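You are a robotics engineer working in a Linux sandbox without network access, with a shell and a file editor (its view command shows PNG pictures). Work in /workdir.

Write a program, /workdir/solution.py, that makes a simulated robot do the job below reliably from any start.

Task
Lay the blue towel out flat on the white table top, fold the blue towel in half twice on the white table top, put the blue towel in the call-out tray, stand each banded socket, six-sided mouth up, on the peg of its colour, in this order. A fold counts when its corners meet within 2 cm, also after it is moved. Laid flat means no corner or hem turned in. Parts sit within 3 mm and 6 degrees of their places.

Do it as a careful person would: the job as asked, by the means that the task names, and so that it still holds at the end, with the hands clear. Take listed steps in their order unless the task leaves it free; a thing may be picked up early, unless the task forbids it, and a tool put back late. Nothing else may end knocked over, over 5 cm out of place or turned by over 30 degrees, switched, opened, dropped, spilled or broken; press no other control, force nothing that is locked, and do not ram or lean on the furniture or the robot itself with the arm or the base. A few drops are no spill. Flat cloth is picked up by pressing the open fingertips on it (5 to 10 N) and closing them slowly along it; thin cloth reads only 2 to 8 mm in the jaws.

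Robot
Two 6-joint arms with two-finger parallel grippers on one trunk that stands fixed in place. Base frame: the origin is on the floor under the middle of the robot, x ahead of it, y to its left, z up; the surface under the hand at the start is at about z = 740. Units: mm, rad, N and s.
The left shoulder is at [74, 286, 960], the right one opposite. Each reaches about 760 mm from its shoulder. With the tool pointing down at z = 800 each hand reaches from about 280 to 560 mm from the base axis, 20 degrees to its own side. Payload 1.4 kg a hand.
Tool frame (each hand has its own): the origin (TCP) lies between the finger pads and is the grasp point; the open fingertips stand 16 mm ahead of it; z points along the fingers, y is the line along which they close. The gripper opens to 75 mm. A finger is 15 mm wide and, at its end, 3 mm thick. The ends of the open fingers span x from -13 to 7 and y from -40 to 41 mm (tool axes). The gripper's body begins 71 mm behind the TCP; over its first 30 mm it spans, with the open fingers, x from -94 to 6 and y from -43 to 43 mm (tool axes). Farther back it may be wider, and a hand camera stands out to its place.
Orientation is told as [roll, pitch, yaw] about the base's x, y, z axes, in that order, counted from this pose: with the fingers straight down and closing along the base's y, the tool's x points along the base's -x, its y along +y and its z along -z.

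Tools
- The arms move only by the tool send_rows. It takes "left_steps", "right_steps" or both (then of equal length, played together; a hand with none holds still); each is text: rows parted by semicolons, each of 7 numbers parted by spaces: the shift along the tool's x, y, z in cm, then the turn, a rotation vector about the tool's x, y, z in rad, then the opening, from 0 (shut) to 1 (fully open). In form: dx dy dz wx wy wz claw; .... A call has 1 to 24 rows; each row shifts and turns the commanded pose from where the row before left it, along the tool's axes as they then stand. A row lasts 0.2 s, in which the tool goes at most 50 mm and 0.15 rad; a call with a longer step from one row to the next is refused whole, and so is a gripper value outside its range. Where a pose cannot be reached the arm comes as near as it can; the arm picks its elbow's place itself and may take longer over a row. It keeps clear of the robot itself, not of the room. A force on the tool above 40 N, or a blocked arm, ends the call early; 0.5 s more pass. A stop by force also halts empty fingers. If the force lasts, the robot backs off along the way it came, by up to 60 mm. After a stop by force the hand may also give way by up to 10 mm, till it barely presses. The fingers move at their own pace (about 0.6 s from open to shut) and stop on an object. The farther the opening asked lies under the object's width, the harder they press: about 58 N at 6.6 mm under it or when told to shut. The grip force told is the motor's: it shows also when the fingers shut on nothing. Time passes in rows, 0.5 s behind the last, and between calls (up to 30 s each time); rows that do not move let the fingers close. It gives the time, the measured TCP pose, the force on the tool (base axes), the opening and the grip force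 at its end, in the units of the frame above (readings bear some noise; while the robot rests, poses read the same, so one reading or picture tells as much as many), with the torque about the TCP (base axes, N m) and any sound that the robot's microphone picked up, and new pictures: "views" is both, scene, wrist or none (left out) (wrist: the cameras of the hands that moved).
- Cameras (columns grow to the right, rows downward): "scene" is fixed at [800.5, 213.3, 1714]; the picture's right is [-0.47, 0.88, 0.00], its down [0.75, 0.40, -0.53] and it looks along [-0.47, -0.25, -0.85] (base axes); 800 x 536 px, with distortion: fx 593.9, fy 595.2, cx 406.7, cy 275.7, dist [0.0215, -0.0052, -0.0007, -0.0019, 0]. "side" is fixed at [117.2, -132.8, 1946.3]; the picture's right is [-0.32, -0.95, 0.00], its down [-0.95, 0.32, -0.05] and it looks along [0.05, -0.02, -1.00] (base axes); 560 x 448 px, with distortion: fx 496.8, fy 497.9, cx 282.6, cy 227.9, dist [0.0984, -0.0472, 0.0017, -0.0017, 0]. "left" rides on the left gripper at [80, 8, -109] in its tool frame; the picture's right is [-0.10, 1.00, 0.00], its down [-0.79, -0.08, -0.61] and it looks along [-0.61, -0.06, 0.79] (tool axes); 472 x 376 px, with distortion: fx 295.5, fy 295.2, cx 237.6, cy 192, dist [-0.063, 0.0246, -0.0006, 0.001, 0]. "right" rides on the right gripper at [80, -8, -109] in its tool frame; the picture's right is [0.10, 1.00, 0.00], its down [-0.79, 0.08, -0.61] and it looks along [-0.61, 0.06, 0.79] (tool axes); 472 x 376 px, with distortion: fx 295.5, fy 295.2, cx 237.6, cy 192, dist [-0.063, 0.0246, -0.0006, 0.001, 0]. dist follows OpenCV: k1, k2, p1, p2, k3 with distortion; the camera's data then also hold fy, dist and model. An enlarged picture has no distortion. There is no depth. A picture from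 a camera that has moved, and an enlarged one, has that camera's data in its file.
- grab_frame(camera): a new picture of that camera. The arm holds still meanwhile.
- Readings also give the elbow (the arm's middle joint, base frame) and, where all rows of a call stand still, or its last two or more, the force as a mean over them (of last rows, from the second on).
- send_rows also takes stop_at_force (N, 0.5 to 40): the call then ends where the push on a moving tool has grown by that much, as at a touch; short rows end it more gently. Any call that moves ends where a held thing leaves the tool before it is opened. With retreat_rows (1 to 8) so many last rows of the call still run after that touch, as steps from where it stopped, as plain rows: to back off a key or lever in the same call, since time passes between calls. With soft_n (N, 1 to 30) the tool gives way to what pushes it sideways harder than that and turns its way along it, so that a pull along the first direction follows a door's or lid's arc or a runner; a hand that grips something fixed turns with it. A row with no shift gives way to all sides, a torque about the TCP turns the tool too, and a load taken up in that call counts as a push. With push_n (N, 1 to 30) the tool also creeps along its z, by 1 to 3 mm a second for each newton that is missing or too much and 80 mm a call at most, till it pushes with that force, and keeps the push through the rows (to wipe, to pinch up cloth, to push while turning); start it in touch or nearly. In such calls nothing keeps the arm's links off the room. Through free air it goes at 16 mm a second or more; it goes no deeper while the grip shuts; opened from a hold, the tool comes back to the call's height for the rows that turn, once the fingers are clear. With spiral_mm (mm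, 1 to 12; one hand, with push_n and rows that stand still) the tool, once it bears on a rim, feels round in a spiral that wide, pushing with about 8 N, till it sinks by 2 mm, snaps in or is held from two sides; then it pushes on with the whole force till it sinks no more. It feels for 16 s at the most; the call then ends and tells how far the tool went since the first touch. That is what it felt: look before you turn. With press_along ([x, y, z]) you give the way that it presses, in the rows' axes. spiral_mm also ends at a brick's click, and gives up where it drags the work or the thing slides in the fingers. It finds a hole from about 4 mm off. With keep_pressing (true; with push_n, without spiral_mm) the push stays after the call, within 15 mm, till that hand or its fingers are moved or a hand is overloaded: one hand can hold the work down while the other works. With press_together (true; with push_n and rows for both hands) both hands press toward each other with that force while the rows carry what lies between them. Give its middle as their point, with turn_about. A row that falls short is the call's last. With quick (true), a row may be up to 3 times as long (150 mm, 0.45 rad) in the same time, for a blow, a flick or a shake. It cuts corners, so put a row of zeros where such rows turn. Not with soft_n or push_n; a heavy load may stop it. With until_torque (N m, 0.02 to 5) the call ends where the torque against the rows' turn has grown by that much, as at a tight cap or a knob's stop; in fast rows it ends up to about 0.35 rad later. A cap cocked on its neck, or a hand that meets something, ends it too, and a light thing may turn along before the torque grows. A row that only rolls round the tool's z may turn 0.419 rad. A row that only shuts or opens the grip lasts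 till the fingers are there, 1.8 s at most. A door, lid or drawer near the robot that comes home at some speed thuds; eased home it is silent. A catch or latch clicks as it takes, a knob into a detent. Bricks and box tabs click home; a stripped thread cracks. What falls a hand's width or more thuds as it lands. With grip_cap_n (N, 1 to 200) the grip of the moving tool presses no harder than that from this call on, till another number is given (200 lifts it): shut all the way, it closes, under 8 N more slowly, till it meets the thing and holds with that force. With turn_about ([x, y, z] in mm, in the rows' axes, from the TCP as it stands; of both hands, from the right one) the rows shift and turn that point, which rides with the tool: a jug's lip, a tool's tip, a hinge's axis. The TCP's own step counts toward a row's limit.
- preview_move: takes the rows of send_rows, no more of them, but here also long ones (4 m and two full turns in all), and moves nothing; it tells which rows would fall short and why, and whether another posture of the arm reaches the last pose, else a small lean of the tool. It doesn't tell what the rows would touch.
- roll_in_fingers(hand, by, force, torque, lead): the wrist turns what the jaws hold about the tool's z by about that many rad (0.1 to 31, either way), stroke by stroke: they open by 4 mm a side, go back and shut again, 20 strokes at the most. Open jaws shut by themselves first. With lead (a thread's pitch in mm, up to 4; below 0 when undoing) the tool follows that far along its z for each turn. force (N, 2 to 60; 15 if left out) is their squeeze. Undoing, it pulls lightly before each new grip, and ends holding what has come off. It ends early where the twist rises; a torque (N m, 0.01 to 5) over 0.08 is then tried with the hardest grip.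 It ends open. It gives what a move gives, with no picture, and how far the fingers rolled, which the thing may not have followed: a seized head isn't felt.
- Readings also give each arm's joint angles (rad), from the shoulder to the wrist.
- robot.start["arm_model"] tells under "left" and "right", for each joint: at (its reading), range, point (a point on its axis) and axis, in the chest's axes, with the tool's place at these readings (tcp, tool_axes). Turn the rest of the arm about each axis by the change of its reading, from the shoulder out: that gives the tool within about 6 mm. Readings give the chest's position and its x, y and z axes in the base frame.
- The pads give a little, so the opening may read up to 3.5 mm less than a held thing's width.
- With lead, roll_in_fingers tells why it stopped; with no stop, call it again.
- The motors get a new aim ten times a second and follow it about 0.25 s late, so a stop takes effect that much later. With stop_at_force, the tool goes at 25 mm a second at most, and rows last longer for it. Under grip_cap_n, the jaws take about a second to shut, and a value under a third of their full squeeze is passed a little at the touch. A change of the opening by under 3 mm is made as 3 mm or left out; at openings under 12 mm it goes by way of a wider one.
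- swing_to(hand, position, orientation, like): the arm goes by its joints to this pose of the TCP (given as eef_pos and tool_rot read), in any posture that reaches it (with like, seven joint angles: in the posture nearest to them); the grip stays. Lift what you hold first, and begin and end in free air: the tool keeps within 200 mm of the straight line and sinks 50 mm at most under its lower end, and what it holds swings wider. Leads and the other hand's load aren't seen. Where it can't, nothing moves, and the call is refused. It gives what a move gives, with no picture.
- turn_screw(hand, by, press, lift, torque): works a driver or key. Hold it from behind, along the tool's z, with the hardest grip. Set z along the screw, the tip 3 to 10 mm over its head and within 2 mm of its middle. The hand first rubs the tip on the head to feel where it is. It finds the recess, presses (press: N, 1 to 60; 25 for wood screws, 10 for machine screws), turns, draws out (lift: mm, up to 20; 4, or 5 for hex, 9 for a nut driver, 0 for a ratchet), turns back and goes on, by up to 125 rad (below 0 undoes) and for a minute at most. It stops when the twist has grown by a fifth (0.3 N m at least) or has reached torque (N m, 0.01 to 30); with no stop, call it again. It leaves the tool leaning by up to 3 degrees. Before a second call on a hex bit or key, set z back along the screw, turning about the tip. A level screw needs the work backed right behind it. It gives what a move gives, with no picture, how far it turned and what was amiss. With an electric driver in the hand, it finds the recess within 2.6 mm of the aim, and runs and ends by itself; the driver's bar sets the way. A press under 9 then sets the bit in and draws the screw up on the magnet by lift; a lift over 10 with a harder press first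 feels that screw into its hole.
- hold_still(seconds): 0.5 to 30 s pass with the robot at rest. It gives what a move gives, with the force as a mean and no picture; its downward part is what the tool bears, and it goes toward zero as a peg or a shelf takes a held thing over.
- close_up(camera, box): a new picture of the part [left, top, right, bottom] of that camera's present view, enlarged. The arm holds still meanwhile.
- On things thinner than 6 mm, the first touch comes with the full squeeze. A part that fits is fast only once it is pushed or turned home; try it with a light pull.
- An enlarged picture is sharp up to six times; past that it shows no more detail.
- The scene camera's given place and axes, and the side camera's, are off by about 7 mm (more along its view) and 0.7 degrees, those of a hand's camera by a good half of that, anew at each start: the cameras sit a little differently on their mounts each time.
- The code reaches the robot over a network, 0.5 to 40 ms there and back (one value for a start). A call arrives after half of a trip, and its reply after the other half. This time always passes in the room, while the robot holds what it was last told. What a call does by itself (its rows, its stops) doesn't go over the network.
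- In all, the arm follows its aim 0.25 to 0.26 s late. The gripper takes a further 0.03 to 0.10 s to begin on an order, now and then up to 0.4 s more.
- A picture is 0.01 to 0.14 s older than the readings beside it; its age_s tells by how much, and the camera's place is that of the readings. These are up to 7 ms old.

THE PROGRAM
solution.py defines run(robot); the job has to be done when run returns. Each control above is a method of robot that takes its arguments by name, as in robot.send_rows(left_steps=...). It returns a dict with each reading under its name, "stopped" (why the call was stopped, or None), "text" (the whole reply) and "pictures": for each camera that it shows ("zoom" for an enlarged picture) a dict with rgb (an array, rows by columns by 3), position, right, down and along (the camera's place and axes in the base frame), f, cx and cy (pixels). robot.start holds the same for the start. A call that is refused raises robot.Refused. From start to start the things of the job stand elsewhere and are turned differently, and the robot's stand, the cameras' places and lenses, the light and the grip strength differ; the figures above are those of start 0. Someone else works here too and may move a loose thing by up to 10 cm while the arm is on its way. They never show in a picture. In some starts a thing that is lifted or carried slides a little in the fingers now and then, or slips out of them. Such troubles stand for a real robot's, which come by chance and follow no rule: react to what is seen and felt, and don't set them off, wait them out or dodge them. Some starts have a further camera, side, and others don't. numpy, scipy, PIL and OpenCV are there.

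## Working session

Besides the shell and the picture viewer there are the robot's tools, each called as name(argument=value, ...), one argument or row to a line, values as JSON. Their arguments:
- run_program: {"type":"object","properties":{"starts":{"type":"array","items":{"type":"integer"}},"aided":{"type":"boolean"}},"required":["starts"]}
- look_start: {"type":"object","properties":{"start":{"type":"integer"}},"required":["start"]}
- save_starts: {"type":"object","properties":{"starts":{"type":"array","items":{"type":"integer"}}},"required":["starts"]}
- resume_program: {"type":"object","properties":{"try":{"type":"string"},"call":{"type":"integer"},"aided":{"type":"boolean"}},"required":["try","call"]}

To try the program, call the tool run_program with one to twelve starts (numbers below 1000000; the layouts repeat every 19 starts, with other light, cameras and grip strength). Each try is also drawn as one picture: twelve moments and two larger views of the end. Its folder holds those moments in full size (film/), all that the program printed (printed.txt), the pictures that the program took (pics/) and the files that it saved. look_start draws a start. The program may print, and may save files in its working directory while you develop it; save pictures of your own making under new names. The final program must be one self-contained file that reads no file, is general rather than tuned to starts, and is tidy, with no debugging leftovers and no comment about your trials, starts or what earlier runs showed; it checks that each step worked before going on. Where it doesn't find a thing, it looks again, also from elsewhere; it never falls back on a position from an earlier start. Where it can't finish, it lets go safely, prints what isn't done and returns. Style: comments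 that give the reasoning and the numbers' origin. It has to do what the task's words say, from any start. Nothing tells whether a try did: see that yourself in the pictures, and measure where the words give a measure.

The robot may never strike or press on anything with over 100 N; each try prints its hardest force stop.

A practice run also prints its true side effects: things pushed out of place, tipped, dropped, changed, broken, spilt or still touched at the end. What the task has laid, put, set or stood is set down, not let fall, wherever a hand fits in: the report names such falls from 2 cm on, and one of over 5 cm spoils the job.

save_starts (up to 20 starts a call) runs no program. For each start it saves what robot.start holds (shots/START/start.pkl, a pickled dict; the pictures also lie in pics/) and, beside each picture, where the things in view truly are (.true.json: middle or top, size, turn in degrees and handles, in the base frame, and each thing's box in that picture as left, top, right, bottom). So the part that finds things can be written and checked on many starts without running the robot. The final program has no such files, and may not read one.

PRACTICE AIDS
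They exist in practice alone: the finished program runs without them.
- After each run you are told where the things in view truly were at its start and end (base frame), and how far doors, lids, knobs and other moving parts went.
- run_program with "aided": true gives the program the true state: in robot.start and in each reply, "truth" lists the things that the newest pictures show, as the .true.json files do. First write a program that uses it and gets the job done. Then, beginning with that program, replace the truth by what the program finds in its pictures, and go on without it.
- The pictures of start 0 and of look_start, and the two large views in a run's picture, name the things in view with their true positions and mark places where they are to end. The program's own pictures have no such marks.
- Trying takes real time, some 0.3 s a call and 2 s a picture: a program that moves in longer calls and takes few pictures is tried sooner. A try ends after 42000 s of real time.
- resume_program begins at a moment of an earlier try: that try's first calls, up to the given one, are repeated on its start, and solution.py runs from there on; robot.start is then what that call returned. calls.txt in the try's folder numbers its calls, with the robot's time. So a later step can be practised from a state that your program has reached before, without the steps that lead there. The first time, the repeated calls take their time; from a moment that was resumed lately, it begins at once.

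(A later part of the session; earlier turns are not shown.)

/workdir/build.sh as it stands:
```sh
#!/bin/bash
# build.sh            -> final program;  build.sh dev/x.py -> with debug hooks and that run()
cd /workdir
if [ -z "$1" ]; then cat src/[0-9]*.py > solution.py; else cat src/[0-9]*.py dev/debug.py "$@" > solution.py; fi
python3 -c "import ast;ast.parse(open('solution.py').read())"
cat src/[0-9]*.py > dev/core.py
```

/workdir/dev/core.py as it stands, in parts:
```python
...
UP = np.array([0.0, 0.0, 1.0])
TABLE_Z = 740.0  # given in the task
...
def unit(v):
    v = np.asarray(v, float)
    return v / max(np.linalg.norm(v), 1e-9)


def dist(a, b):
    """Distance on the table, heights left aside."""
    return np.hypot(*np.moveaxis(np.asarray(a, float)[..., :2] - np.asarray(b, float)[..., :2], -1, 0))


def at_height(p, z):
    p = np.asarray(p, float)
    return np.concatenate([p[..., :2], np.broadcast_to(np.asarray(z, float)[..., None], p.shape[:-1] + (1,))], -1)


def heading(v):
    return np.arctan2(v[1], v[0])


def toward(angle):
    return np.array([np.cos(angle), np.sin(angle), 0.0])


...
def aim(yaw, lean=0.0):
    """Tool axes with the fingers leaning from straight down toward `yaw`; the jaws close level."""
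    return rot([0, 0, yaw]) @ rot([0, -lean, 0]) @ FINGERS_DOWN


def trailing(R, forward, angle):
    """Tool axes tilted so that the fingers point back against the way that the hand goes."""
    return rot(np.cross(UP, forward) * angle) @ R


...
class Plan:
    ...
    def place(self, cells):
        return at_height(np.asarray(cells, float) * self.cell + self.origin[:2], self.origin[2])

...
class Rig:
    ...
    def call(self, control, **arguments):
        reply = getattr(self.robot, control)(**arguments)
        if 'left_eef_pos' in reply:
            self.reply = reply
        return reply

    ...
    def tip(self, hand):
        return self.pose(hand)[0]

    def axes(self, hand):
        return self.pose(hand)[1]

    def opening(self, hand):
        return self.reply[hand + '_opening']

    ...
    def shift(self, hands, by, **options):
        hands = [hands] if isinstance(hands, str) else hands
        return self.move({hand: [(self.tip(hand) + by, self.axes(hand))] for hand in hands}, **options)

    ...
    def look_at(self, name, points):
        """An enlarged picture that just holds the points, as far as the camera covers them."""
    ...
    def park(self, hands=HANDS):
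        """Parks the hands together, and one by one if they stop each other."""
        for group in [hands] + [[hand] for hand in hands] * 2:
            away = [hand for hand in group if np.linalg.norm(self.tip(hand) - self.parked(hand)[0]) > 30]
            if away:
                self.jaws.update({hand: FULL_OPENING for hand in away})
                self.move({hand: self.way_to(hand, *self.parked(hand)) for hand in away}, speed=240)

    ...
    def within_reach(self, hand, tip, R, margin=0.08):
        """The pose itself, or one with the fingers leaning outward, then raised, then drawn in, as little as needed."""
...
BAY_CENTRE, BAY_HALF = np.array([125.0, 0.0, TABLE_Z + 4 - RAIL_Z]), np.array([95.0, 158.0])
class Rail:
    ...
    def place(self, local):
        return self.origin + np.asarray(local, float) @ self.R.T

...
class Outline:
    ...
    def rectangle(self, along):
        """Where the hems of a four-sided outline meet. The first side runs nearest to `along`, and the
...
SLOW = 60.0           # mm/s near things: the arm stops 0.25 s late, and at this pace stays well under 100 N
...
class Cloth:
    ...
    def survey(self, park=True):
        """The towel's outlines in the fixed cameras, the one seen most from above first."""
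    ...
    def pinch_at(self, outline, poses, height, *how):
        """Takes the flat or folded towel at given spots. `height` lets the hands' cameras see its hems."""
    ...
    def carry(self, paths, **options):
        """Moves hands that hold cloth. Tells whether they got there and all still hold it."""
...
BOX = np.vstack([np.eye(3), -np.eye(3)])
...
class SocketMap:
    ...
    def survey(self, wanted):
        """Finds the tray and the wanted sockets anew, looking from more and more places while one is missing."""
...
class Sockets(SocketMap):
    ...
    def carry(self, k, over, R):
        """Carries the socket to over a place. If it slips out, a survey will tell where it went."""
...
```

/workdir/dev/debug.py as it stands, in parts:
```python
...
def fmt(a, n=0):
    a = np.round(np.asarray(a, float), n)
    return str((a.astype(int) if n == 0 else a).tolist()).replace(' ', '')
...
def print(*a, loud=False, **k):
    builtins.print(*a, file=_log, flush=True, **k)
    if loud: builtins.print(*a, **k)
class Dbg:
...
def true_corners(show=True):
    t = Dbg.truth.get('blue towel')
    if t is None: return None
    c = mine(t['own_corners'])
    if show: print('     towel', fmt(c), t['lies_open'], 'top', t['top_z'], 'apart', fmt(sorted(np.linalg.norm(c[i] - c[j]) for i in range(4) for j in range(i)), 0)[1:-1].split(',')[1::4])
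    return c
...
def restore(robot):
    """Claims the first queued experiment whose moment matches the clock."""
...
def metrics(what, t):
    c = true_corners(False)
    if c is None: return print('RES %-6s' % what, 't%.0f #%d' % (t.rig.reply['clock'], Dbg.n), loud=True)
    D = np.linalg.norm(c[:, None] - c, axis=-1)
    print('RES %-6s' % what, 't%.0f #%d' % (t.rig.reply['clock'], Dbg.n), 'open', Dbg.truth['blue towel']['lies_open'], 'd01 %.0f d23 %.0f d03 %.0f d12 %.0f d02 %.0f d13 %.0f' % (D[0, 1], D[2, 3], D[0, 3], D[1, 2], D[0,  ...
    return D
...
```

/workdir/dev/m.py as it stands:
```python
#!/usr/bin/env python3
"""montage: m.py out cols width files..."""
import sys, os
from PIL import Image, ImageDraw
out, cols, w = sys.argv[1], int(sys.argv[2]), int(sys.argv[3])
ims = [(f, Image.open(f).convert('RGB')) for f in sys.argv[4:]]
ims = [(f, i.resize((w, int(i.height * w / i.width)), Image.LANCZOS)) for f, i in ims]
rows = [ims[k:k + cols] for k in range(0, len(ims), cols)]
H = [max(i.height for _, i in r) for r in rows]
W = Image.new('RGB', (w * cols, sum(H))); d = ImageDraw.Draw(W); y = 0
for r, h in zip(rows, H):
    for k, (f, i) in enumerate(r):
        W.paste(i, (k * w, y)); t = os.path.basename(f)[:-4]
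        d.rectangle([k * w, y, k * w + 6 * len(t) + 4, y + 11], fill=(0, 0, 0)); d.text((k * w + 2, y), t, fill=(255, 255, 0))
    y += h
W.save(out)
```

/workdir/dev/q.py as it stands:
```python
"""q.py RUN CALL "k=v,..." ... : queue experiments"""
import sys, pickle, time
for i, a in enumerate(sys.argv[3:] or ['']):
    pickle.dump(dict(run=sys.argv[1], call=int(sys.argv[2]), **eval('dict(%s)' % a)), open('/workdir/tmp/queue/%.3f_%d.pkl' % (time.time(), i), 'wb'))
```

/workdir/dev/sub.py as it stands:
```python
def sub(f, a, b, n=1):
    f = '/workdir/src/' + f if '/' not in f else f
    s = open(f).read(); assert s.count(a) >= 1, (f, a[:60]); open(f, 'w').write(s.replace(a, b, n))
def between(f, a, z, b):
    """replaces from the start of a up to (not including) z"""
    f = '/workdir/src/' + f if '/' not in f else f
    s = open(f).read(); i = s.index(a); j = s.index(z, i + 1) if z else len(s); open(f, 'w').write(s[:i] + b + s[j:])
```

```bash
cd /workdir; ./build.sh dev/p34.py; python3 dev/q.py 065_start7 175 "edge=24"; ls tmp/queue | tail -3
```

```text
1798837570.677_0.pkl.done
1798837692.185_0.pkl.done
1798838307.975_0.pkl
```

resume_program(
  try="065_start7",
  call=175,
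  aided=true,
)

```text
start 7: the program ran to its end; ended at 414 s after 40 calls; force stops 0; side effects: none; picture: runs/069_start7/film.png
truly, at the start (base frame, mm): blue towel middle [397.0, -260.0, 768.0], its own corners [[517.0, -193.0, 741.0], [432.0, -250.0, 741.0], [251.0, -316.0, 741.0], [350.0, -186.0, 741.0]], 20% lying open; white table top top [304.0, -474.0, 740.0], turned 45.0 degrees; call-out tray top [678.0, -70.0, 744.0], turned -135.0 degrees; red banded socket middle [430.0, 8.0, 755.0], turned -157.0 degrees; blue banded socket middle [424.0, -40.0, 755.0], turned -175.0 degrees; green banded socket middle [297.0, -60.0, 755.0], turned 97.0 degrees; yellow banded socket middle [515.0, 65.0, 755.0], turned 95.0 degrees; purple banded socket middle [566.0, 163.0, 755.0], turned -68.0 degrees; orange banded socket middle [576.0, 218.0, 755.0], turned 37.0 degrees; white banded socket middle [487.0, 116.0, 755.0], turned -174.0 degrees; black banded socket middle [262.0, -85.0, 755.0], turned -33.0 degrees; pink banded socket middle [656.0, 210.0, 755.0], turned -67.0 degrees
truly, at the end (base frame, mm): blue towel middle [420.0, -311.0, 744.0], its own corners [[296.0, -290.0, 743.0], [305.0, -283.0, 741.0], [297.0, -293.0, 745.0], [297.0, -300.0, 743.0]], 27% lying open; white table top top [304.0, -474.0, 740.0], turned 45.0 degrees; call-out tray top [678.0, -70.0, 744.0], turned -135.0 degrees; red banded socket middle [430.0, 8.0, 755.0], turned -157.0 degrees; blue banded socket middle [424.0, -40.0, 755.0], turned -175.0 degrees; green banded socket middle [297.0, -60.0, 755.0], turned 97.0 degrees; yellow banded socket middle [515.0, 65.0, 755.0], turned 95.0 degrees; purple banded socket middle [566.0, 163.0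, 755.0], turned -68.0 degrees; orange banded socket middle [576.0, 218.0, 755.0], turned 37.0 degrees; white banded socket middle [487.0, 116.0, 755.0], turned -174.0 degrees; black banded socket middle [262.0, -85.0, 755.0], turned -33.0 degrees; pink banded socket middle [656.0, 210.0, 755.0], turned -67.0 degrees; folded orange t-shirt middle [-190.0, -785.0, 769.0], turned -134.0 degrees; folded orange t-shirt middle [-174.0, -793.0, 749.0], turned -136.0 degrees
EXP {'run': '065_start7', 'call': 175, 'edge': 24}
pinched True o3.8
hang [339,-246,1095] [[-41,13,-198],[-42,19,-187],[-49,1,-200],[-36,7,-202]]
room 0.81 gap 55
slot o11.9 [[-44,5,-198],[-46,9,-185],[-49,-5,-200],[-36,0,-202]]
slid o11.9 [[-43,0,-199],[-43,7,-188],[-49,-5,-200],[-36,-2,-202]]
clamped o4.3 [[-43,2,-199],[-44,3,-188],[-48,-8,-200],[-36,-2,-202]]
rooms ['[0.29,0.37,0.32,0.19,0.17]', '[0.14,0.08,0.13,0.06,0.13]'] [97,71,68,73,67] [-0.1,-0.34,-0.48,-0.52,-0.52]
down [[-52,-24,37],[-54,-12,36],[-51,-23,45],[-44,-27,34]]
end [[-62,-28,-3],[-65,-17,-5],[-59,-28,-1],[-53,-31,-3]]
RES fold2  t414 #215 open 0.27 d01 12 d23 7 d03 10 d12 13 d02 4 d13 19
```

```bash
cd /workdir; dev/sn.sh 4 480 069; cat dev/sn.sh | head -20
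```

```text
#!/bin/bash
# sn.sh cols width run... : montage of "SNAP what n cam" pictures
c=$1; w=$2; shift 2; f=""
for r in "$@"; do d=$(ls -d /workdir/runs/$r*); f="$f $(grep '^SNAP' $d/log.txt | grep -E "${PAT:-.}" | awk -v d=$d '{cam=($4=="towel"||$4=="")?"scene":$4; printf "%s/v%03d_%s.png ", d, $3, cam}')"; done
python3 /workdir/dev/m.py /workdir/tmp/a.png $c $w $f
```

View /workdir/tmp/a.png

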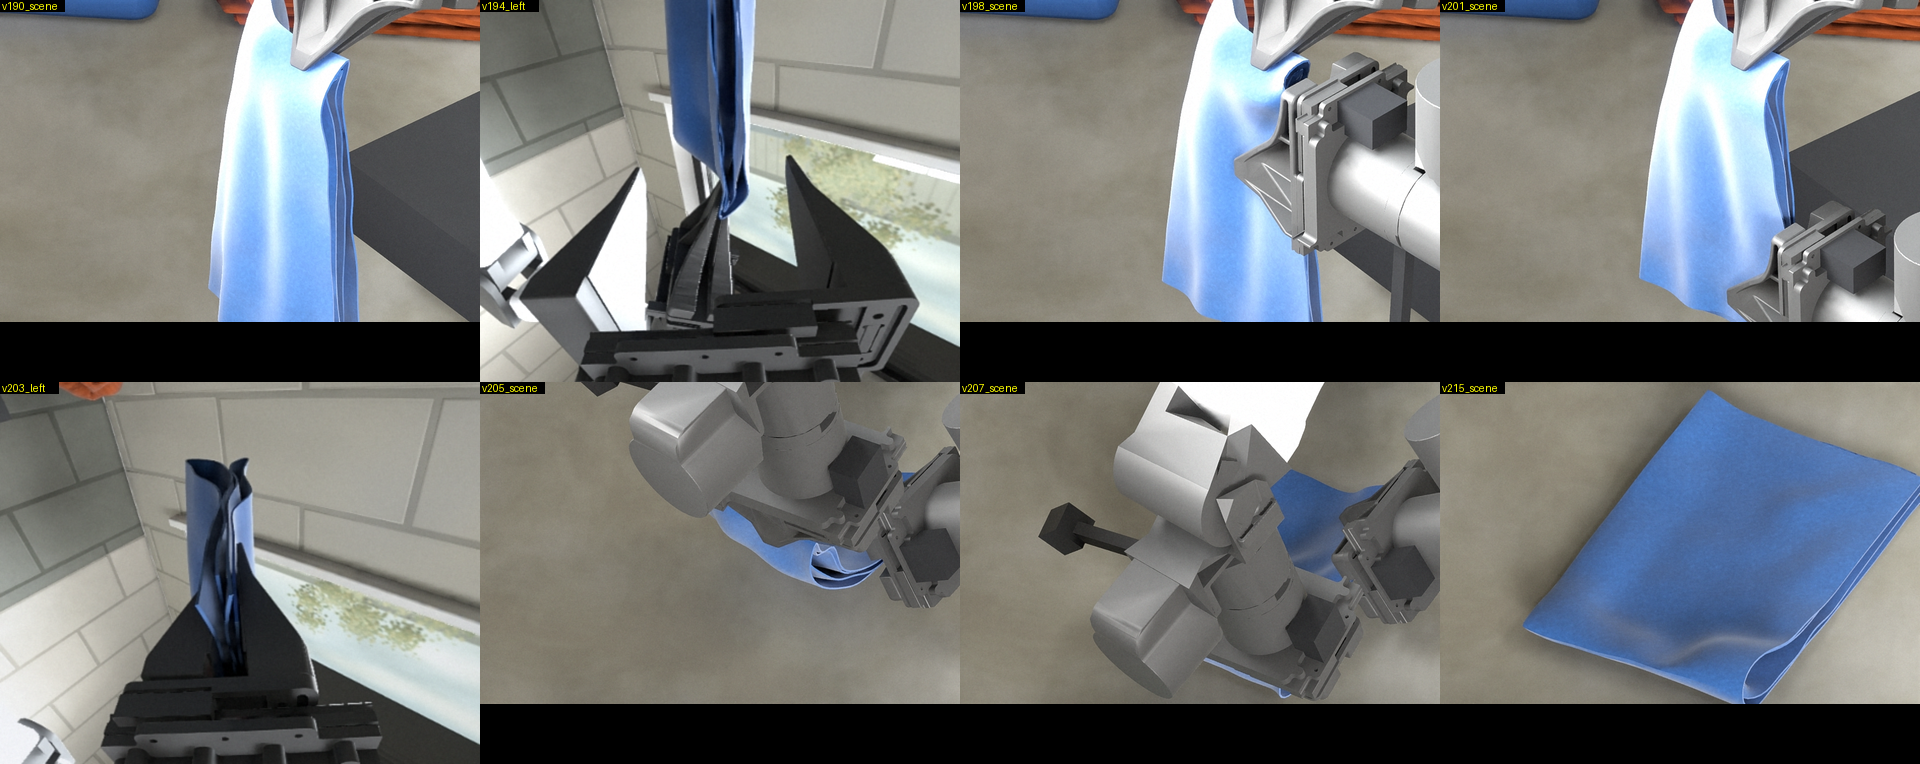

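```bash
cd /workdir
tail -2 runs/069_start7/calls.txt; wc -l runs/069_start7/calls.txt
cat > dev/p35.py <<'E'
def zsnap(t, what, c, r=110, cams=('scene',)):
    for name in cams: t.rig.look_at(name, c + r * BOX); print('SNAP', what, Dbg.n, name)
def rel(O, *axes):
    c = true_corners(False) - O; return fmt(np.stack([c @ a for a in axes], 1))
@guarded
def run(robot):
    rig, shop, q = restore(robot); t = Cloth(shop); lane = shop.lane; rail = shop.rail
    rig.call('hold_still', seconds=0.5); t.middle = np.array([420., -311, 744])
    ol = t.survey()[0]; box = ol.rectangle(toward(0.44)); hand = 'right'
    facing = unit(box[1] + box[2] - box[0] - box[3]); opening, deep = q.get('o', 70.0), q.get('deep', 50.0)
    print('box', fmt(box[:, :2]), fmt(dist(box, np.roll(box, -1, 0))), loud=True)
    spot = (box[1] + box[2]) / 2 - facing * (deep - opening / 2); turn = q.get('turn', -1) * np.pi / 2
    ok = t.pinch_at(ol, {hand: (spot, trailing(aim(heading(facing) + turn), facing, 0.1))}, 120, opening, q.get('f', 8.0), -facing, 8.0)
    fwd = rail.R[:, 1] * np.sign(rail.R[:, 1] @ (rail.place(BAY_CENTRE) - spot)); wall = at_height(rail.place(BAY_CENTRE) - BAY_HALF[1] * fwd, TABLE_Z); v = np.cross(fwd, UP)
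    zsnap(t, 'pinched', ol.middle, 130); print('pinched', ok, 'o%.1f' % rig.opening(hand), rel(wall, fwd, v, UP), loud=True)
    end = 216 - deep + q.get('slack', 30); hi = q.get('hi', 52)
    way = [(-45, hi), (20, hi + 4), (90, hi), (end - 20, hi - 10), (end, 22)]
    poses = [rig.within_reach(hand, wall + s * fwd + z * UP, trailing(aim(heading(fwd) + turn), fwd, q.get('trail', 0.3)), 0.05) for s, z in way]
    print('leans', fmt([np.arccos(-p[1][2, 2]) for p in poses], 2), fmt([p[0] - wall - s * fwd - z * UP for p, (s, z) in zip(poses, way)]), loud=True)
    for k, part in enumerate((poses[:2], poses[2:3], poses[3:])):
        ok = t.carry({hand: part}, speed=q.get('v', 80)); zsnap(t, 'drag', rig.tip(hand) - 80 * fwd, 150); print('drag', ok, 'o%.1f' % rig.opening(hand), rel(wall, fwd, v, UP), loud=True)
    R = rig.axes(hand); y = R[:, 1] * np.sign(R[:, 1] @ fwd); o = q.get('open', 50)
    rig.jaws[hand] = o; rig.shift(hand, y * o / 2, speed=SLOW, rest=2); zsnap(t, 'open', rig.tip(hand) - 80 * fwd, 150)
    rig.shift(hand, -50 * R[:, 2] + 20 * UP, speed=SLOW); rig.park()
    zsnap(t, 'end', wall + 140 * fwd, 130); print('end', rel(wall, fwd, v, UP), loud=True); metrics('tray', t)
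E
./build.sh dev/p35.py; cat dev/q.py
```

```text
214 414.2 s send_rows
215 414.2 s close_up
215 runs/069_start7/calls.txt
"""q.py RUN CALL "k=v,..." ... : queue experiments"""
import sys, pickle, time
for i, a in enumerate(sys.argv[3:] or ['']):
    pickle.dump(dict(run=sys.argv[1], call=int(sys.argv[2]), **eval('dict(%s)' % a)), open('/workdir/tmp/queue/%.3f_%d.pkl' % (time.time(), i), 'wb'))
```

```bash
cd /workdir; ls tmp/queue | grep -v done; python3 dev/q.py 069_start7 215 "deep=50"; grep -c "T1\|wall" solution.py
```

```text
6
```

resume_program(
  try="069_start7",
  call=215,
  aided=true,
)

```text
start 7: the program ran to its end; ended at 445 s after 24 calls; force stops 0; side effects: none; picture: runs/070_start7/film.png
truly, at the start (base frame, mm): blue towel middle [397.0, -260.0, 768.0], its own corners [[517.0, -193.0, 741.0], [432.0, -250.0, 741.0], [251.0, -316.0, 741.0], [350.0, -186.0, 741.0]], 20% lying open; white table top top [304.0, -474.0, 740.0], turned 45.0 degrees; call-out tray top [678.0, -70.0, 744.0], turned -135.0 degrees; red banded socket middle [430.0, 8.0, 755.0], turned -157.0 degrees; blue banded socket middle [424.0, -40.0, 755.0], turned -175.0 degrees; green banded socket middle [297.0, -60.0, 755.0], turned 97.0 degrees; yellow banded socket middle [515.0, 65.0, 755.0], turned 95.0 degrees; purple banded socket middle [566.0, 163.0, 755.0], turned -68.0 degrees; orange banded socket middle [576.0, 218.0, 755.0], turned 37.0 degrees; white banded socket middle [487.0, 116.0, 755.0], turned -174.0 degrees; black banded socket middle [262.0, -85.0, 755.0], turned -33.0 degrees; pink banded socket middle [656.0, 210.0, 755.0], turned -67.0 degrees
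truly, at the end (base frame, mm): blue towel middle [651.0, -96.0, 748.0], its own corners [[526.0, -122.0, 746.0], [529.0, -117.0, 745.0], [531.0, -97.0, 745.0], [532.0, -131.0, 748.0]], 27% lying open; white table top top [304.0, -474.0, 740.0], turned 45.0 degrees; call-out tray top [678.0, -70.0, 744.0], turned -135.0 degrees; red banded socket middle [430.0, 8.0, 755.0], turned -157.0 degrees; blue banded socket middle [424.0, -40.0, 755.0], turned -175.0 degrees; green banded socket middle [297.0, -60.0, 755.0], turned 97.0 degrees; yellow banded socket middle [515.0, 65.0, 755.0], turned 95.0 degrees; purple banded socket middle [566.0, 163.0, 755.0], turned -68.0 degrees; orange banded socket middle [576.0, 218.0, 755.0], turned 37.0 degrees; white banded socket middle [487.0, 116.0, 755.0], turned -174.0 degrees; black banded socket middle [262.0, -85.0, 755.0], turned -33.0 degrees; pink banded socket middle [656.0, 210.0, 755.0], turned -67.0 degrees; folded orange t-shirt middle [-190.0, -785.0, 769.0], turned -134.0 degrees; folded orange t-shirt middle [-174.0, -793.0, 749.0], turned -136.0 degrees
EXP {'run': '069_start7', 'call': 215, 'deep': 50}
box [[360,-427],[555,-333],[491,-199],[294,-287]] [217,148,216,155]
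pinched True o9.6 [[-279,-120,2],[-267,-120,1],[-274,-118,4],[-284,-112,4]]
leans [0.18,0.24,0.4,0.73,0.78] [[0,0,0],[0,0,0],[0,0,0],[0,0,0],[0,0,0]]
drag True o9.6 [[-163,-75,2],[-152,-78,1],[-147,-86,2],[-165,-66,4]]
drag True o9.6 [[-92,-71,2],[-80,-74,1],[-69,-86,1],[-94,-62,4]]
drag True o9.3 [[14,-71,6],[19,-72,5],[34,-84,5],[12,-60,8]]
end [[14,-71,6],[19,-72,5],[35,-85,5],[12,-60,8]]
RES tray   t445 #239 open 0.27 d01 6 d23 34 d03 11 d12 20 d02 26 d13 15
```

```bash
cd /workdir; dev/sn.sh 3 620 070; grep -v SNAP runs/070_start7/log.txt | grep '#' | cut -c1-110
```

```text
  #219 t419 r15 r [523,-269,864] F[-5,1,-1] o75.1 g0 
  #222 t421 r3 r [511,-276,787] F[-6,0,1] o69.9 g0 
  #223 t423 r3 r [511,-280,760] F[0,0,2] o69.9 g0 
  #224 t423 r1 r [510,-279,750] F[5,0,-1] o69.9 g0 
  #225 t425 r8 r [510,-277,742] F[-4,-1,12] o69.9 g0 
  #226 t429 r14 r [490,-284,743] F[5,0,12] o10.7 g50 
  #227 t430 r2 r [480,-290,765] F[-4,0,0] o9.6 g45 
  #229 t433 r12 r [581,-168,794] F[-6,-2,0] o9.6 g45 
  #231 t434 r5 r [634,-117,795] F[10,4,-1] o9.6 g44 
  #233 t437 r8 r [711,-41,762] F[9,4,-2] o9.3 g43 
  #235 t438 r4 r [721,-27,775] F[6,2,-2] o49.9 g0 
  #237 t440 r6 r [685,-35,828] F[12,2,-2] o49.9 g0 
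  #238 t445 r23 r [50,-556,950] F[-1,3,0] o74.8 g0 
RES tray   t445 #239 open 0.27 d01 6 d23 34 d03 11 d12 20 d02 26 d13 15
```

View /workdir/tmp/a.png

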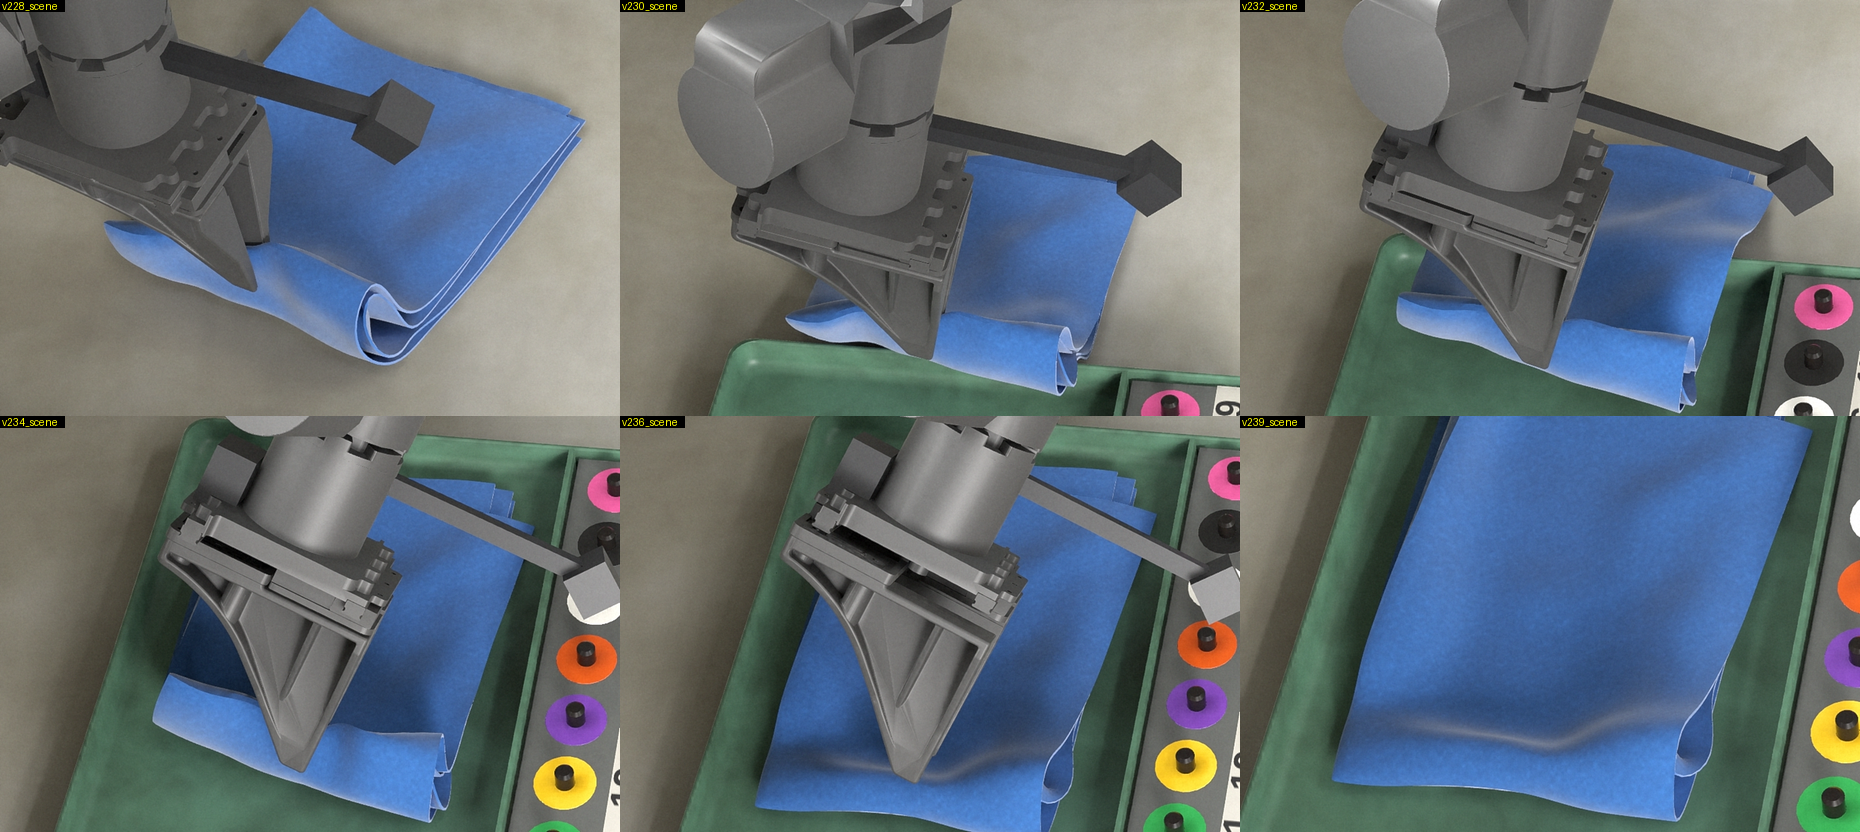

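```bash
cd /workdir; python3 - <<'E'
import cv2, numpy as np
d='runs/070_start7/'
out=[]
for n,(x,y) in (('v228',(720,150)),('v230',(640,250)),('v232',(640,260)),('v234',(640,130))):
    im=cv2.imread(d+n+'_scene.png'); x0=min(max(x-110,0),im.shape[1]-220); y0=max(y-100,0)
    out.append(cv2.resize(im[y0:y0+220,x0:x0+220],None,fx=2,fy=2,interpolation=cv2.INTER_CUBIC))
cv2.imwrite('tmp/a.png',np.hstack(out))
E
```

```text
(no output)
```

View /workdir/tmp/a.png

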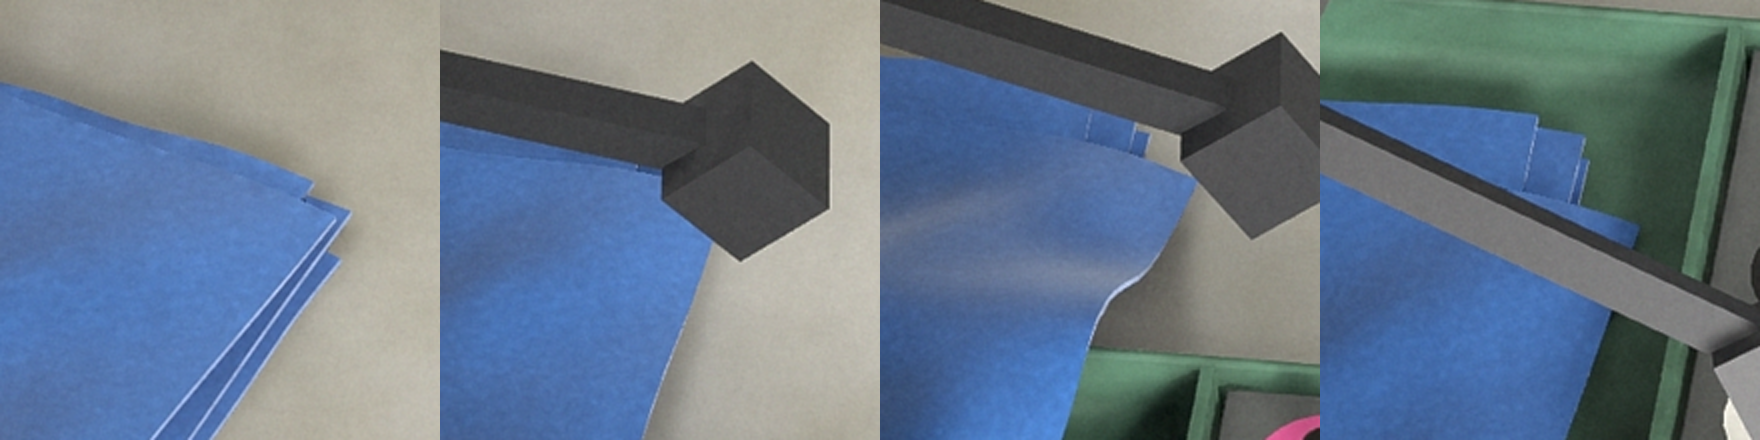

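```bash
cd /workdir; python3 - <<'E'
import sys; sys.path.insert(0,'dev')
from sub import *
sub('dev/p35.py',"q.get('f', 8.0), -facing, 8.0)","q.get('f', 8.0), -facing * q.get('k', 1.0), 8.0)")
sub('dev/p35.py',"def rel(O, *axes):\n    c = true_corners(False) - O; return fmt(np.stack([c @ a for a in axes], 1))",
"def rel(O, *axes):\n    c = true_corners(False) - O; c = np.stack([c @ a for a in axes], 1); return fmt(c[0]) + fmt((c[1:] - c[0])[:, :2])")
sub('dev/p35.py',"    fwd = rail.R","    print('hand', fmt((rig.tip(hand) - spot) @ facing), loud=True)\n    fwd = rail.R")
sub('dev/p35.py',"- facing * (deep - opening / 2);","- facing * (deep - opening / 2) + q.get('left', 0) * np.cross(UP, facing);")
sub('dev/p35.py',"wall + s * fwd + z * UP, trailing","wall + s * fwd + z * UP - q.get('left', 0) * v, trailing")
E
./build.sh dev/p35.py; python3 dev/q.py 069_start7 215 "f=3,k=1.2" "f=5,k=1.4,left=20"
```

```text
(no output)
```

resume_program(
  try="069_start7",
  call=215,
  aided=true,
)

```text
start 7: the program ran to its end; ended at 445 s after 24 calls; force stops 0; side effects: none; picture: runs/071_start7/film.png
truly, at the start (base frame, mm): blue towel middle [397.0, -260.0, 768.0], its own corners [[517.0, -193.0, 741.0], [432.0, -250.0, 741.0], [251.0, -316.0, 741.0], [350.0, -186.0, 741.0]], 20% lying open; white table top top [304.0, -474.0, 740.0], turned 45.0 degrees; call-out tray top [678.0, -70.0, 744.0], turned -135.0 degrees; red banded socket middle [430.0, 8.0, 755.0], turned -157.0 degrees; blue banded socket middle [424.0, -40.0, 755.0], turned -175.0 degrees; green banded socket middle [297.0, -60.0, 755.0], turned 97.0 degrees; yellow banded socket middle [515.0, 65.0, 755.0], turned 95.0 degrees; purple banded socket middle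 [566.0, 163.0, 755.0], turned -68.0 degrees; orange banded socket middle [576.0, 218.0, 755.0], turned 37.0 degrees; white banded socket middle [487.0, 116.0, 755.0], turned -174.0 degrees; black banded socket middle [262.0, -85.0, 755.0], turned -33.0 degrees; pink banded socket middle [656.0, 210.0, 755.0], turned -67.0 degrees
truly, at the end (base frame, mm): blue towel middle [664.0, -89.0, 748.0], its own corners [[541.0, -118.0, 746.0], [543.0, -113.0, 745.0], [541.0, -96.0, 745.0], [545.0, -126.0, 747.0]], 27% lying open; white table top top [304.0, -474.0, 740.0], turned 45.0 degrees; call-out tray top [678.0, -70.0, 744.0], turned -135.0 degrees; red banded socket middle [430.0, 8.0, 755.0], turned -157.0 degrees; blue banded socket middle [424.0, -40.0, 755.0], turned -175.0 degrees; green banded socket middle [297.0, -60.0, 755.0], turned 97.0 degrees; yellow banded socket middle [515.0, 65.0, 755.0], turned 95.0 degrees; purple banded socket middle [566.0, 163.0, 755.0], turned -68.0 degrees; orange banded socket middle [576.0, 218.0, 755.0], turned 37.0 degrees; white banded socket middle [487.0, 116.0, 755.0], turned -174.0 degrees; black banded socket middle [262.0, -85.0, 755.0], turned -33.0 degrees; pink banded socket middle [656.0, 210.0, 755.0], turned -67.0 degrees; folded orange t-shirt middle [-190.0, -785.0, 769.0], turned -134.0 degrees; folded orange t-shirt middle [-174.0, -793.0, 749.0], turned -136.0 degrees
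EXP {'run': '069_start7', 'call': 215, 'f': 3, 'k': 1.2}
box [[360,-427],[555,-333],[491,-199],[294,-287]] [217,148,216,155]
hand -43
pinched True o8.7 [-290,-122,2][[12,1],[6,3],[-5,8]]
leans [0.18,0.24,0.4,0.73,0.78] [[0,0,0],[0,0,0],[0,0,0],[0,0,0],[0,0,0]]
drag True o8.4 [-162,-74,2][[11,-3],[19,-12],[-2,9]]
drag True o8.4 [-94,-71,2][[11,-4],[23,-15],[-1,8]]
drag True o3.2 [27,-63,6][[5,-2],[16,-16],[-3,8]]
end [27,-63,6][[5,-2],[16,-16],[-3,8]]
RES tray   t445 #239 open 0.27 d01 5 d23 30 d03 9 d12 17 d02 22 d13 13
```

resume_program(
  try="069_start7",
  call=215,
  aided=true,
)

```text
start 7: the program ran to its end; ended at 446 s after 24 calls; force stops 0; side effects: none; picture: runs/072_start7/film.png
truly, at the start (base frame, mm): blue towel middle [397.0, -260.0, 768.0], its own corners [[517.0, -193.0, 741.0], [432.0, -250.0, 741.0], [251.0, -316.0, 741.0], [350.0, -186.0, 741.0]], 20% lying open; white table top top [304.0, -474.0, 740.0], turned 45.0 degrees; call-out tray top [678.0, -70.0, 744.0], turned -135.0 degrees; red banded socket middle [430.0, 8.0, 755.0], turned -157.0 degrees; blue banded socket middle [424.0, -40.0, 755.0], turned -175.0 degrees; green banded socket middle [297.0, -60.0, 755.0], turned 97.0 degrees; yellow banded socket middle [515.0, 65.0, 755.0], turned 95.0 degrees; purple banded socket middle [566.0, 163.0, 755.0], turned -68.0 degrees; orange banded socket middle [576.0, 218.0, 755.0], turned 37.0 degrees; white banded socket middle [487.0, 116.0, 755.0], turned -174.0 degrees; black banded socket middle [262.0, -85.0, 755.0], turned -33.0 degrees; pink banded socket middle [656.0, 210.0, 755.0], turned -67.0 degrees
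truly, at the end (base frame, mm): blue towel middle [645.0, -93.0, 748.0], its own corners [[519.0, -109.0, 746.0], [524.0, -101.0, 745.0], [524.0, -102.0, 748.0], [523.0, -118.0, 748.0]], 26% lying open; white table top top [304.0, -474.0, 740.0], turned 45.0 degrees; call-out tray top [678.0, -70.0, 744.0], turned -135.0 degrees; red banded socket middle [430.0, 8.0, 755.0], turned -157.0 degrees; blue banded socket middle [424.0, -40.0, 755.0], turned -175.0 degrees; green banded socket middle [297.0, -60.0, 755.0], turned 97.0 degrees; yellow banded socket middle [515.0, 65.0, 755.0], turned 95.0 degrees; purple banded socket middle [566.0, 163.0, 755.0], turned -68.0 degrees; orange banded socket middle [576.0, 218.0, 755.0], turned 37.0 degrees; white banded socket middle [487.0, 116.0, 755.0], turned -174.0 degrees; black banded socket middle [262.0, -85.0, 755.0], turned -33.0 degrees; pink banded socket middle [656.0, 210.0, 755.0], turned -67.0 degrees; folded orange t-shirt middle [-190.0, -785.0, 769.0], turned -134.0 degrees; folded orange t-shirt middle [-174.0, -793.0, 749.0], turned -136.0 degrees
EXP {'run': '069_start7', 'call': 215, 'f': 5, 'k': 1.4, 'left': 20}
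box [[360,-427],[555,-333],[491,-199],[294,-287]] [217,148,216,155]
hand -50
pinched True o10.4 [-305,-118,2][[12,-1],[5,2],[-5,8]]
leans [0.17,0.2,0.4,0.68,0.78] [[-14,14,0],[-14,14,0],[-14,14,0],[-14,14,0],[-14,14,0]]
drag True o10.4 [-160,-78,2][[11,-3],[9,-1],[-3,8]]
drag True o9.3 [-85,-85,2][[11,-2],[11,-3],[-4,9]]
drag True o9.3 [18,-85,6][[9,-2],[10,-1],[-3,10]]
end [18,-85,6][[9,-2],[8,-1],[-4,9]]
RES tray   t446 #239 open 0.26 d01 9 d23 16 d03 10 d12 3 d02 9 d13 17
```

```bash
cd /workdir; dev/sn.sh 6 320 071 072
```

```text
(no output)
```

View /workdir/tmp/a.png

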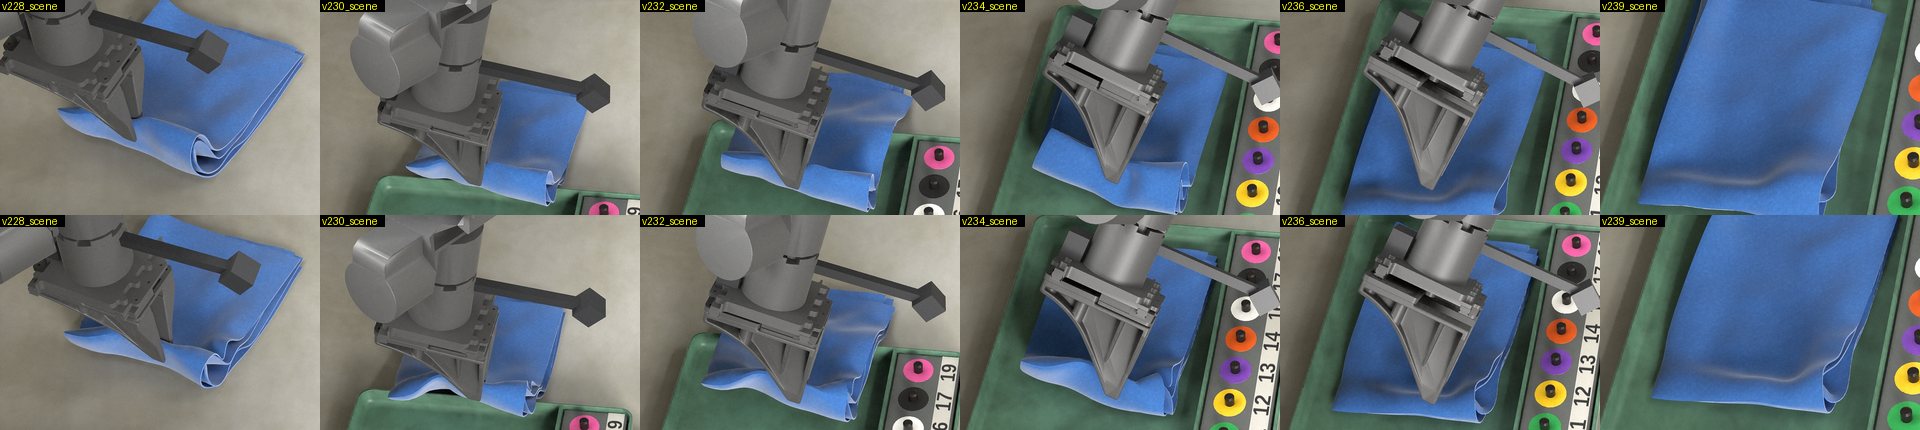

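```bash
cd /workdir; cat > dev/t41.py <<'E'
import pickle, numpy as np, glob
for s,n in ((0,209),(1,222),(16,182),(11,227),(12,350),(5,181),(7,175),(10,246)):
    d='/workdir/runs/065_start%d/'%s
    V=pickle.load(open(d+'views.pkl','rb')); S=pickle.load(open(d+'state.pkl','rb')); L=S['lane']
    v=[v for v in V if n<=v['n']<=n+4 and v['corners'] is not None][0]
    c=(v['corners']-L['origin'])@np.stack([L['out'],L['side'],[0,0,1]],1)
    o=np.argsort(c[:,1]); out=[]
    for pair in (o[:2],o[2:]):
        lo,hi=sorted(pair,key=lambda k:c[k,2]); out.append('%d/%d at %s top-low %s'%(hi,lo,np.round(c[lo]),np.round(c[hi]-c[lo],1)))
    print(s,v['n'],*out)
E
python3 dev/t41.py; python3 dev/q.py 069_start7 215 "f=5,k=1.25,left=35"
```

```text
0 209 0/1 at [177.  -5.  -1.] top-low [ 0.2 -4.   1. ] 3/2 at [192. 433.  -1.] top-low [ 2.4 -8.9  2. ]
1 222 0/1 at [186.  -6.  -1.] top-low [-0.9 -5.   2. ] 3/2 at [185. 432.  -1.] top-low [ 6.1 -8.9  1. ]
16 182 0/1 at [181.  -5.  -1.] top-low [ 0. -3.  1.] 2/3 at [193. 423.  -1.] top-low [-2.1 10.   0. ]
11 227 1/0 at [175.  -6.  -1.] top-low [4. 3. 4.] 2/3 at [184. 429.  -1.] top-low [6.  2.1 2. ]
12 350 1/0 at [182.  -4.  -1.] top-low [2. 3. 1.] 2/3 at [166. 433.  -1.] top-low [ 5.9 -7.1  3. ]
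5 181 2/3 at [181.  -2.  -1.] top-low [-2. -3.  1.] 1/0 at [183. 433.  -1.] top-low [ 4. -8.  3.]
7 175 2/3 at [183.  -5.  -1.] top-low [ 0.5 -5.1  1. ] 1/0 at [178. 433.  -1.] top-low [ 5.4 -6.6  2. ]
10 246 3/2 at [180.  -8.  -1.] top-low [1.9 5.  7. ] 0/1 at [191. 431.  -1.] top-low [1. 0. 1.]
```

resume_program(
  try="069_start7",
  call=215,
  aided=true,
)

```text
start 7: the program ran to its end; ended at 445 s after 24 calls; force stops 0; side effects: none; picture: runs/073_start7/film.png
truly, at the start (base frame, mm): blue towel middle [397.0, -260.0, 768.0], its own corners [[517.0, -193.0, 741.0], [432.0, -250.0, 741.0], [251.0, -316.0, 741.0], [350.0, -186.0, 741.0]], 20% lying open; white table top top [304.0, -474.0, 740.0], turned 45.0 degrees; call-out tray top [678.0, -70.0, 744.0], turned -135.0 degrees; red banded socket middle [430.0, 8.0, 755.0], turned -157.0 degrees; blue banded socket middle [424.0, -40.0, 755.0], turned -175.0 degrees; green banded socket middle [297.0, -60.0, 755.0], turned 97.0 degrees; yellow banded socket middle [515.0, 65.0, 755.0], turned 95.0 degrees; purple banded socket middle [566.0, 163.0, 755.0], turned -68.0 degrees; orange banded socket middle [576.0, 218.0, 755.0], turned 37.0 degrees; white banded socket middle [487.0, 116.0, 755.0], turned -174.0 degrees; black banded socket middle [262.0, -85.0, 755.0], turned -33.0 degrees; pink banded socket middle [656.0, 210.0, 755.0], turned -67.0 degrees
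truly, at the end (base frame, mm): blue towel middle [653.0, -83.0, 749.0], its own corners [[527.0, -93.0, 747.0], [529.0, -94.0, 745.0], [533.0, -73.0, 764.0], [531.0, -100.0, 748.0]], 26% lying open; white table top top [304.0, -474.0, 740.0], turned 45.0 degrees; call-out tray top [678.0, -70.0, 744.0], turned -135.0 degrees; red banded socket middle [430.0, 8.0, 755.0], turned -157.0 degrees; blue banded socket middle [424.0, -40.0, 755.0], turned -175.0 degrees; green banded socket middle [297.0, -60.0, 755.0], turned 97.0 degrees; yellow banded socket middle [515.0, 65.0, 755.0], turned 95.0 degrees; purple banded socket middle [566.0, 163.0, 755.0], turned -68.0 degrees; orange banded socket middle [576.0, 218.0, 755.0], turned 37.0 degrees; white banded socket middle [487.0, 116.0, 755.0], turned -174.0 degrees; black banded socket middle [262.0, -85.0, 755.0], turned -33.0 degrees; pink banded socket middle [656.0, 210.0, 755.0], turned -67.0 degrees; folded orange t-shirt middle [-190.0, -785.0, 769.0], turned -134.0 degrees; folded orange t-shirt middle [-174.0, -793.0, 749.0], turned -136.0 degrees
EXP {'run': '069_start7', 'call': 215, 'f': 5, 'k': 1.25, 'left': 35}
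box [[360,-427],[555,-333],[491,-199],[294,-287]] [217,148,216,155]
hand -44
pinched True o5.2 [-283,-125,2][[11,1],[25,-8],[-4,8]]
leans [0.19,0.16,0.35,0.63,0.72] [[-25,25,0],[-25,25,0],[-25,25,0],[-25,25,0],[-25,25,0]]
drag True o5.2 [-140,-103,2][[11,-1],[23,-12],[-2,8]]
drag True o5.2 [-66,-98,1][[11,1],[28,-11],[-1,7]]
drag True o4.9 [35,-91,7][[2,2],[21,-10],[-1,8]]
end [35,-91,7][[1,2],[18,-10],[-2,8]]
RES tray   t445 #239 open 0.26 d01 3 d23 31 d03 8 d12 29 d02 27 d13 7
```

```bash
cd /workdir; python3 dev/m.py tmp/a.png 3 620 runs/073_start7/v220_right.png runs/073_start7/v228_scene.png runs/073_start7/v239_scene.png runs/072_start7/v228_scene.png runs/071_start7/v228_scene.png runs/069_start7/v215_scene.png; grep '#22[2-7]' runs/07[123]_start7/log.txt | cut -c6-9,24-110
```

```text
071_:  #222 t421 r3 r [511,-277,787] F[-9,1,1] o69.9 g0 
071_:  #223 t422 r3 r [511,-280,759] F[1,-1,1] o69.9 g0 
071_:  #224 t423 r1 r [511,-280,752] F[2,1,1] o69.9 g0 
071_:  #225 t425 r8 r [511,-280,744] F[-4,1,4] o69.9 g0 
071_:  #226 t429 r14 r [480,-290,744] F[4,0,8] o9.6 g54 
071_:  #227 t430 r2 r [473,-295,768] F[-4,-1,-2] o8.7 g50 
072_:  #222 t421 r3 r [502,-257,786] F[-5,0,0] o69.9 g0 
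072_:  #223 t422 r3 r [502,-260,759] F[1,-1,1] o69.9 g0 
072_:  #224 t423 r1 r [501,-258,753] F[-2,1,1] o69.9 g0 
072_:  #225 t425 r8 r [502,-258,743] F[1,0,7] o69.9 g0 
072_:  #226 t429 r14 r [464,-271,743] F[5,1,10] o11.0 g50 
072_:  #227 t430 r2 r [456,-276,766] F[-2,1,-2] o10.4 g48 
073_:  #222 t421 r3 r [494,-241,786] F[2,1,0] o69.9 g0 
073_:  #223 t423 r3 r [494,-244,759] F[2,0,1] o69.9 g0 
073_:  #224 t423 r1 r [494,-242,753] F[-2,0,1] o69.9 g0 
073_:  #225 t425 r8 r [494,-242,744] F[-2,-1,7] o69.9 g0 
073_:  #226 t429 r14 r [462,-253,747] F[2,0,9] o5.5 g12 
073_:  #227 t430 r2 r [455,-258,767] F[2,-1,-3] o5.2 g11 Traceback (most recent call last):
  File "/workdir/dev/m.py", line 6, in <module>
    ims = [(f, Image.open(f).convert('RGB')) for f in sys.argv[4:]]
               ~~~~~~~~~~^^^
    fp = builtins.open(filename, "rb")
FileNotFoundError: [Errno 2] No such file or directory: 'runs/073_start7/v220_right.png'
```

View /workdir/tmp/a.png

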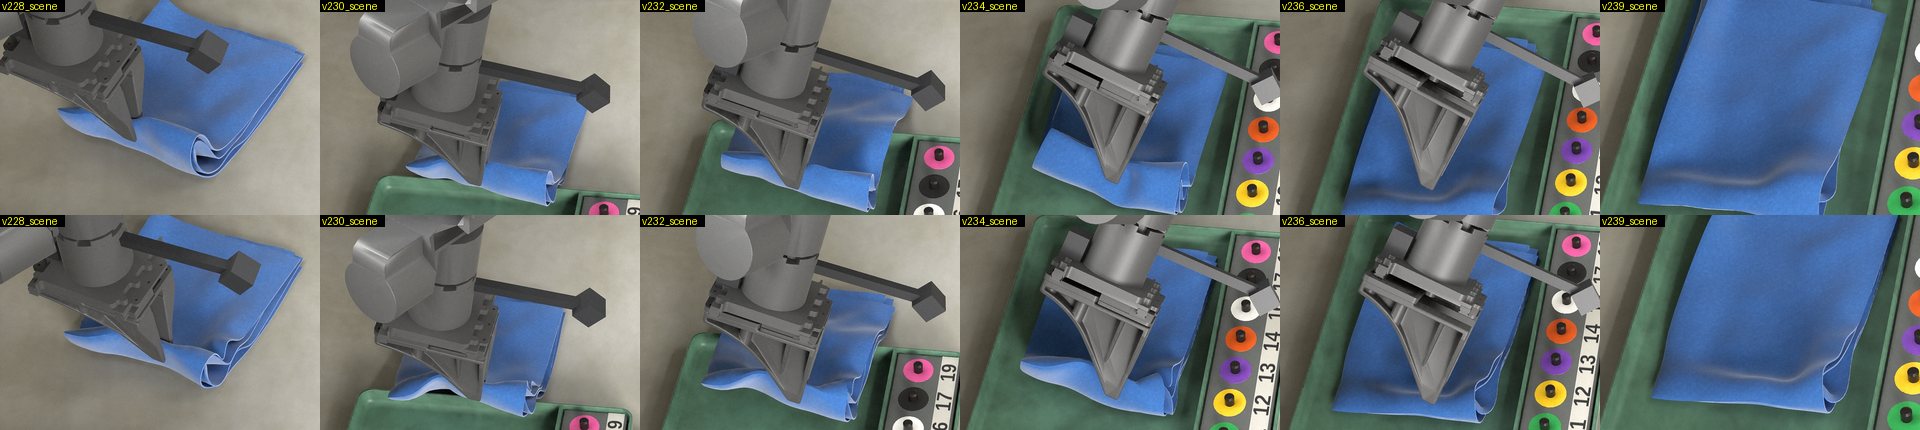

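```bash
cd /workdir; python3 dev/m.py tmp/a.png 3 620 runs/073_start7/v22?_right.png runs/073_start7/v228_scene.png runs/073_start7/v239_scene.png runs/072_start7/v228_scene.png runs/071_start7/v228_scene.png runs/069_start7/v215_scene.png
```

```text
(no output)
```

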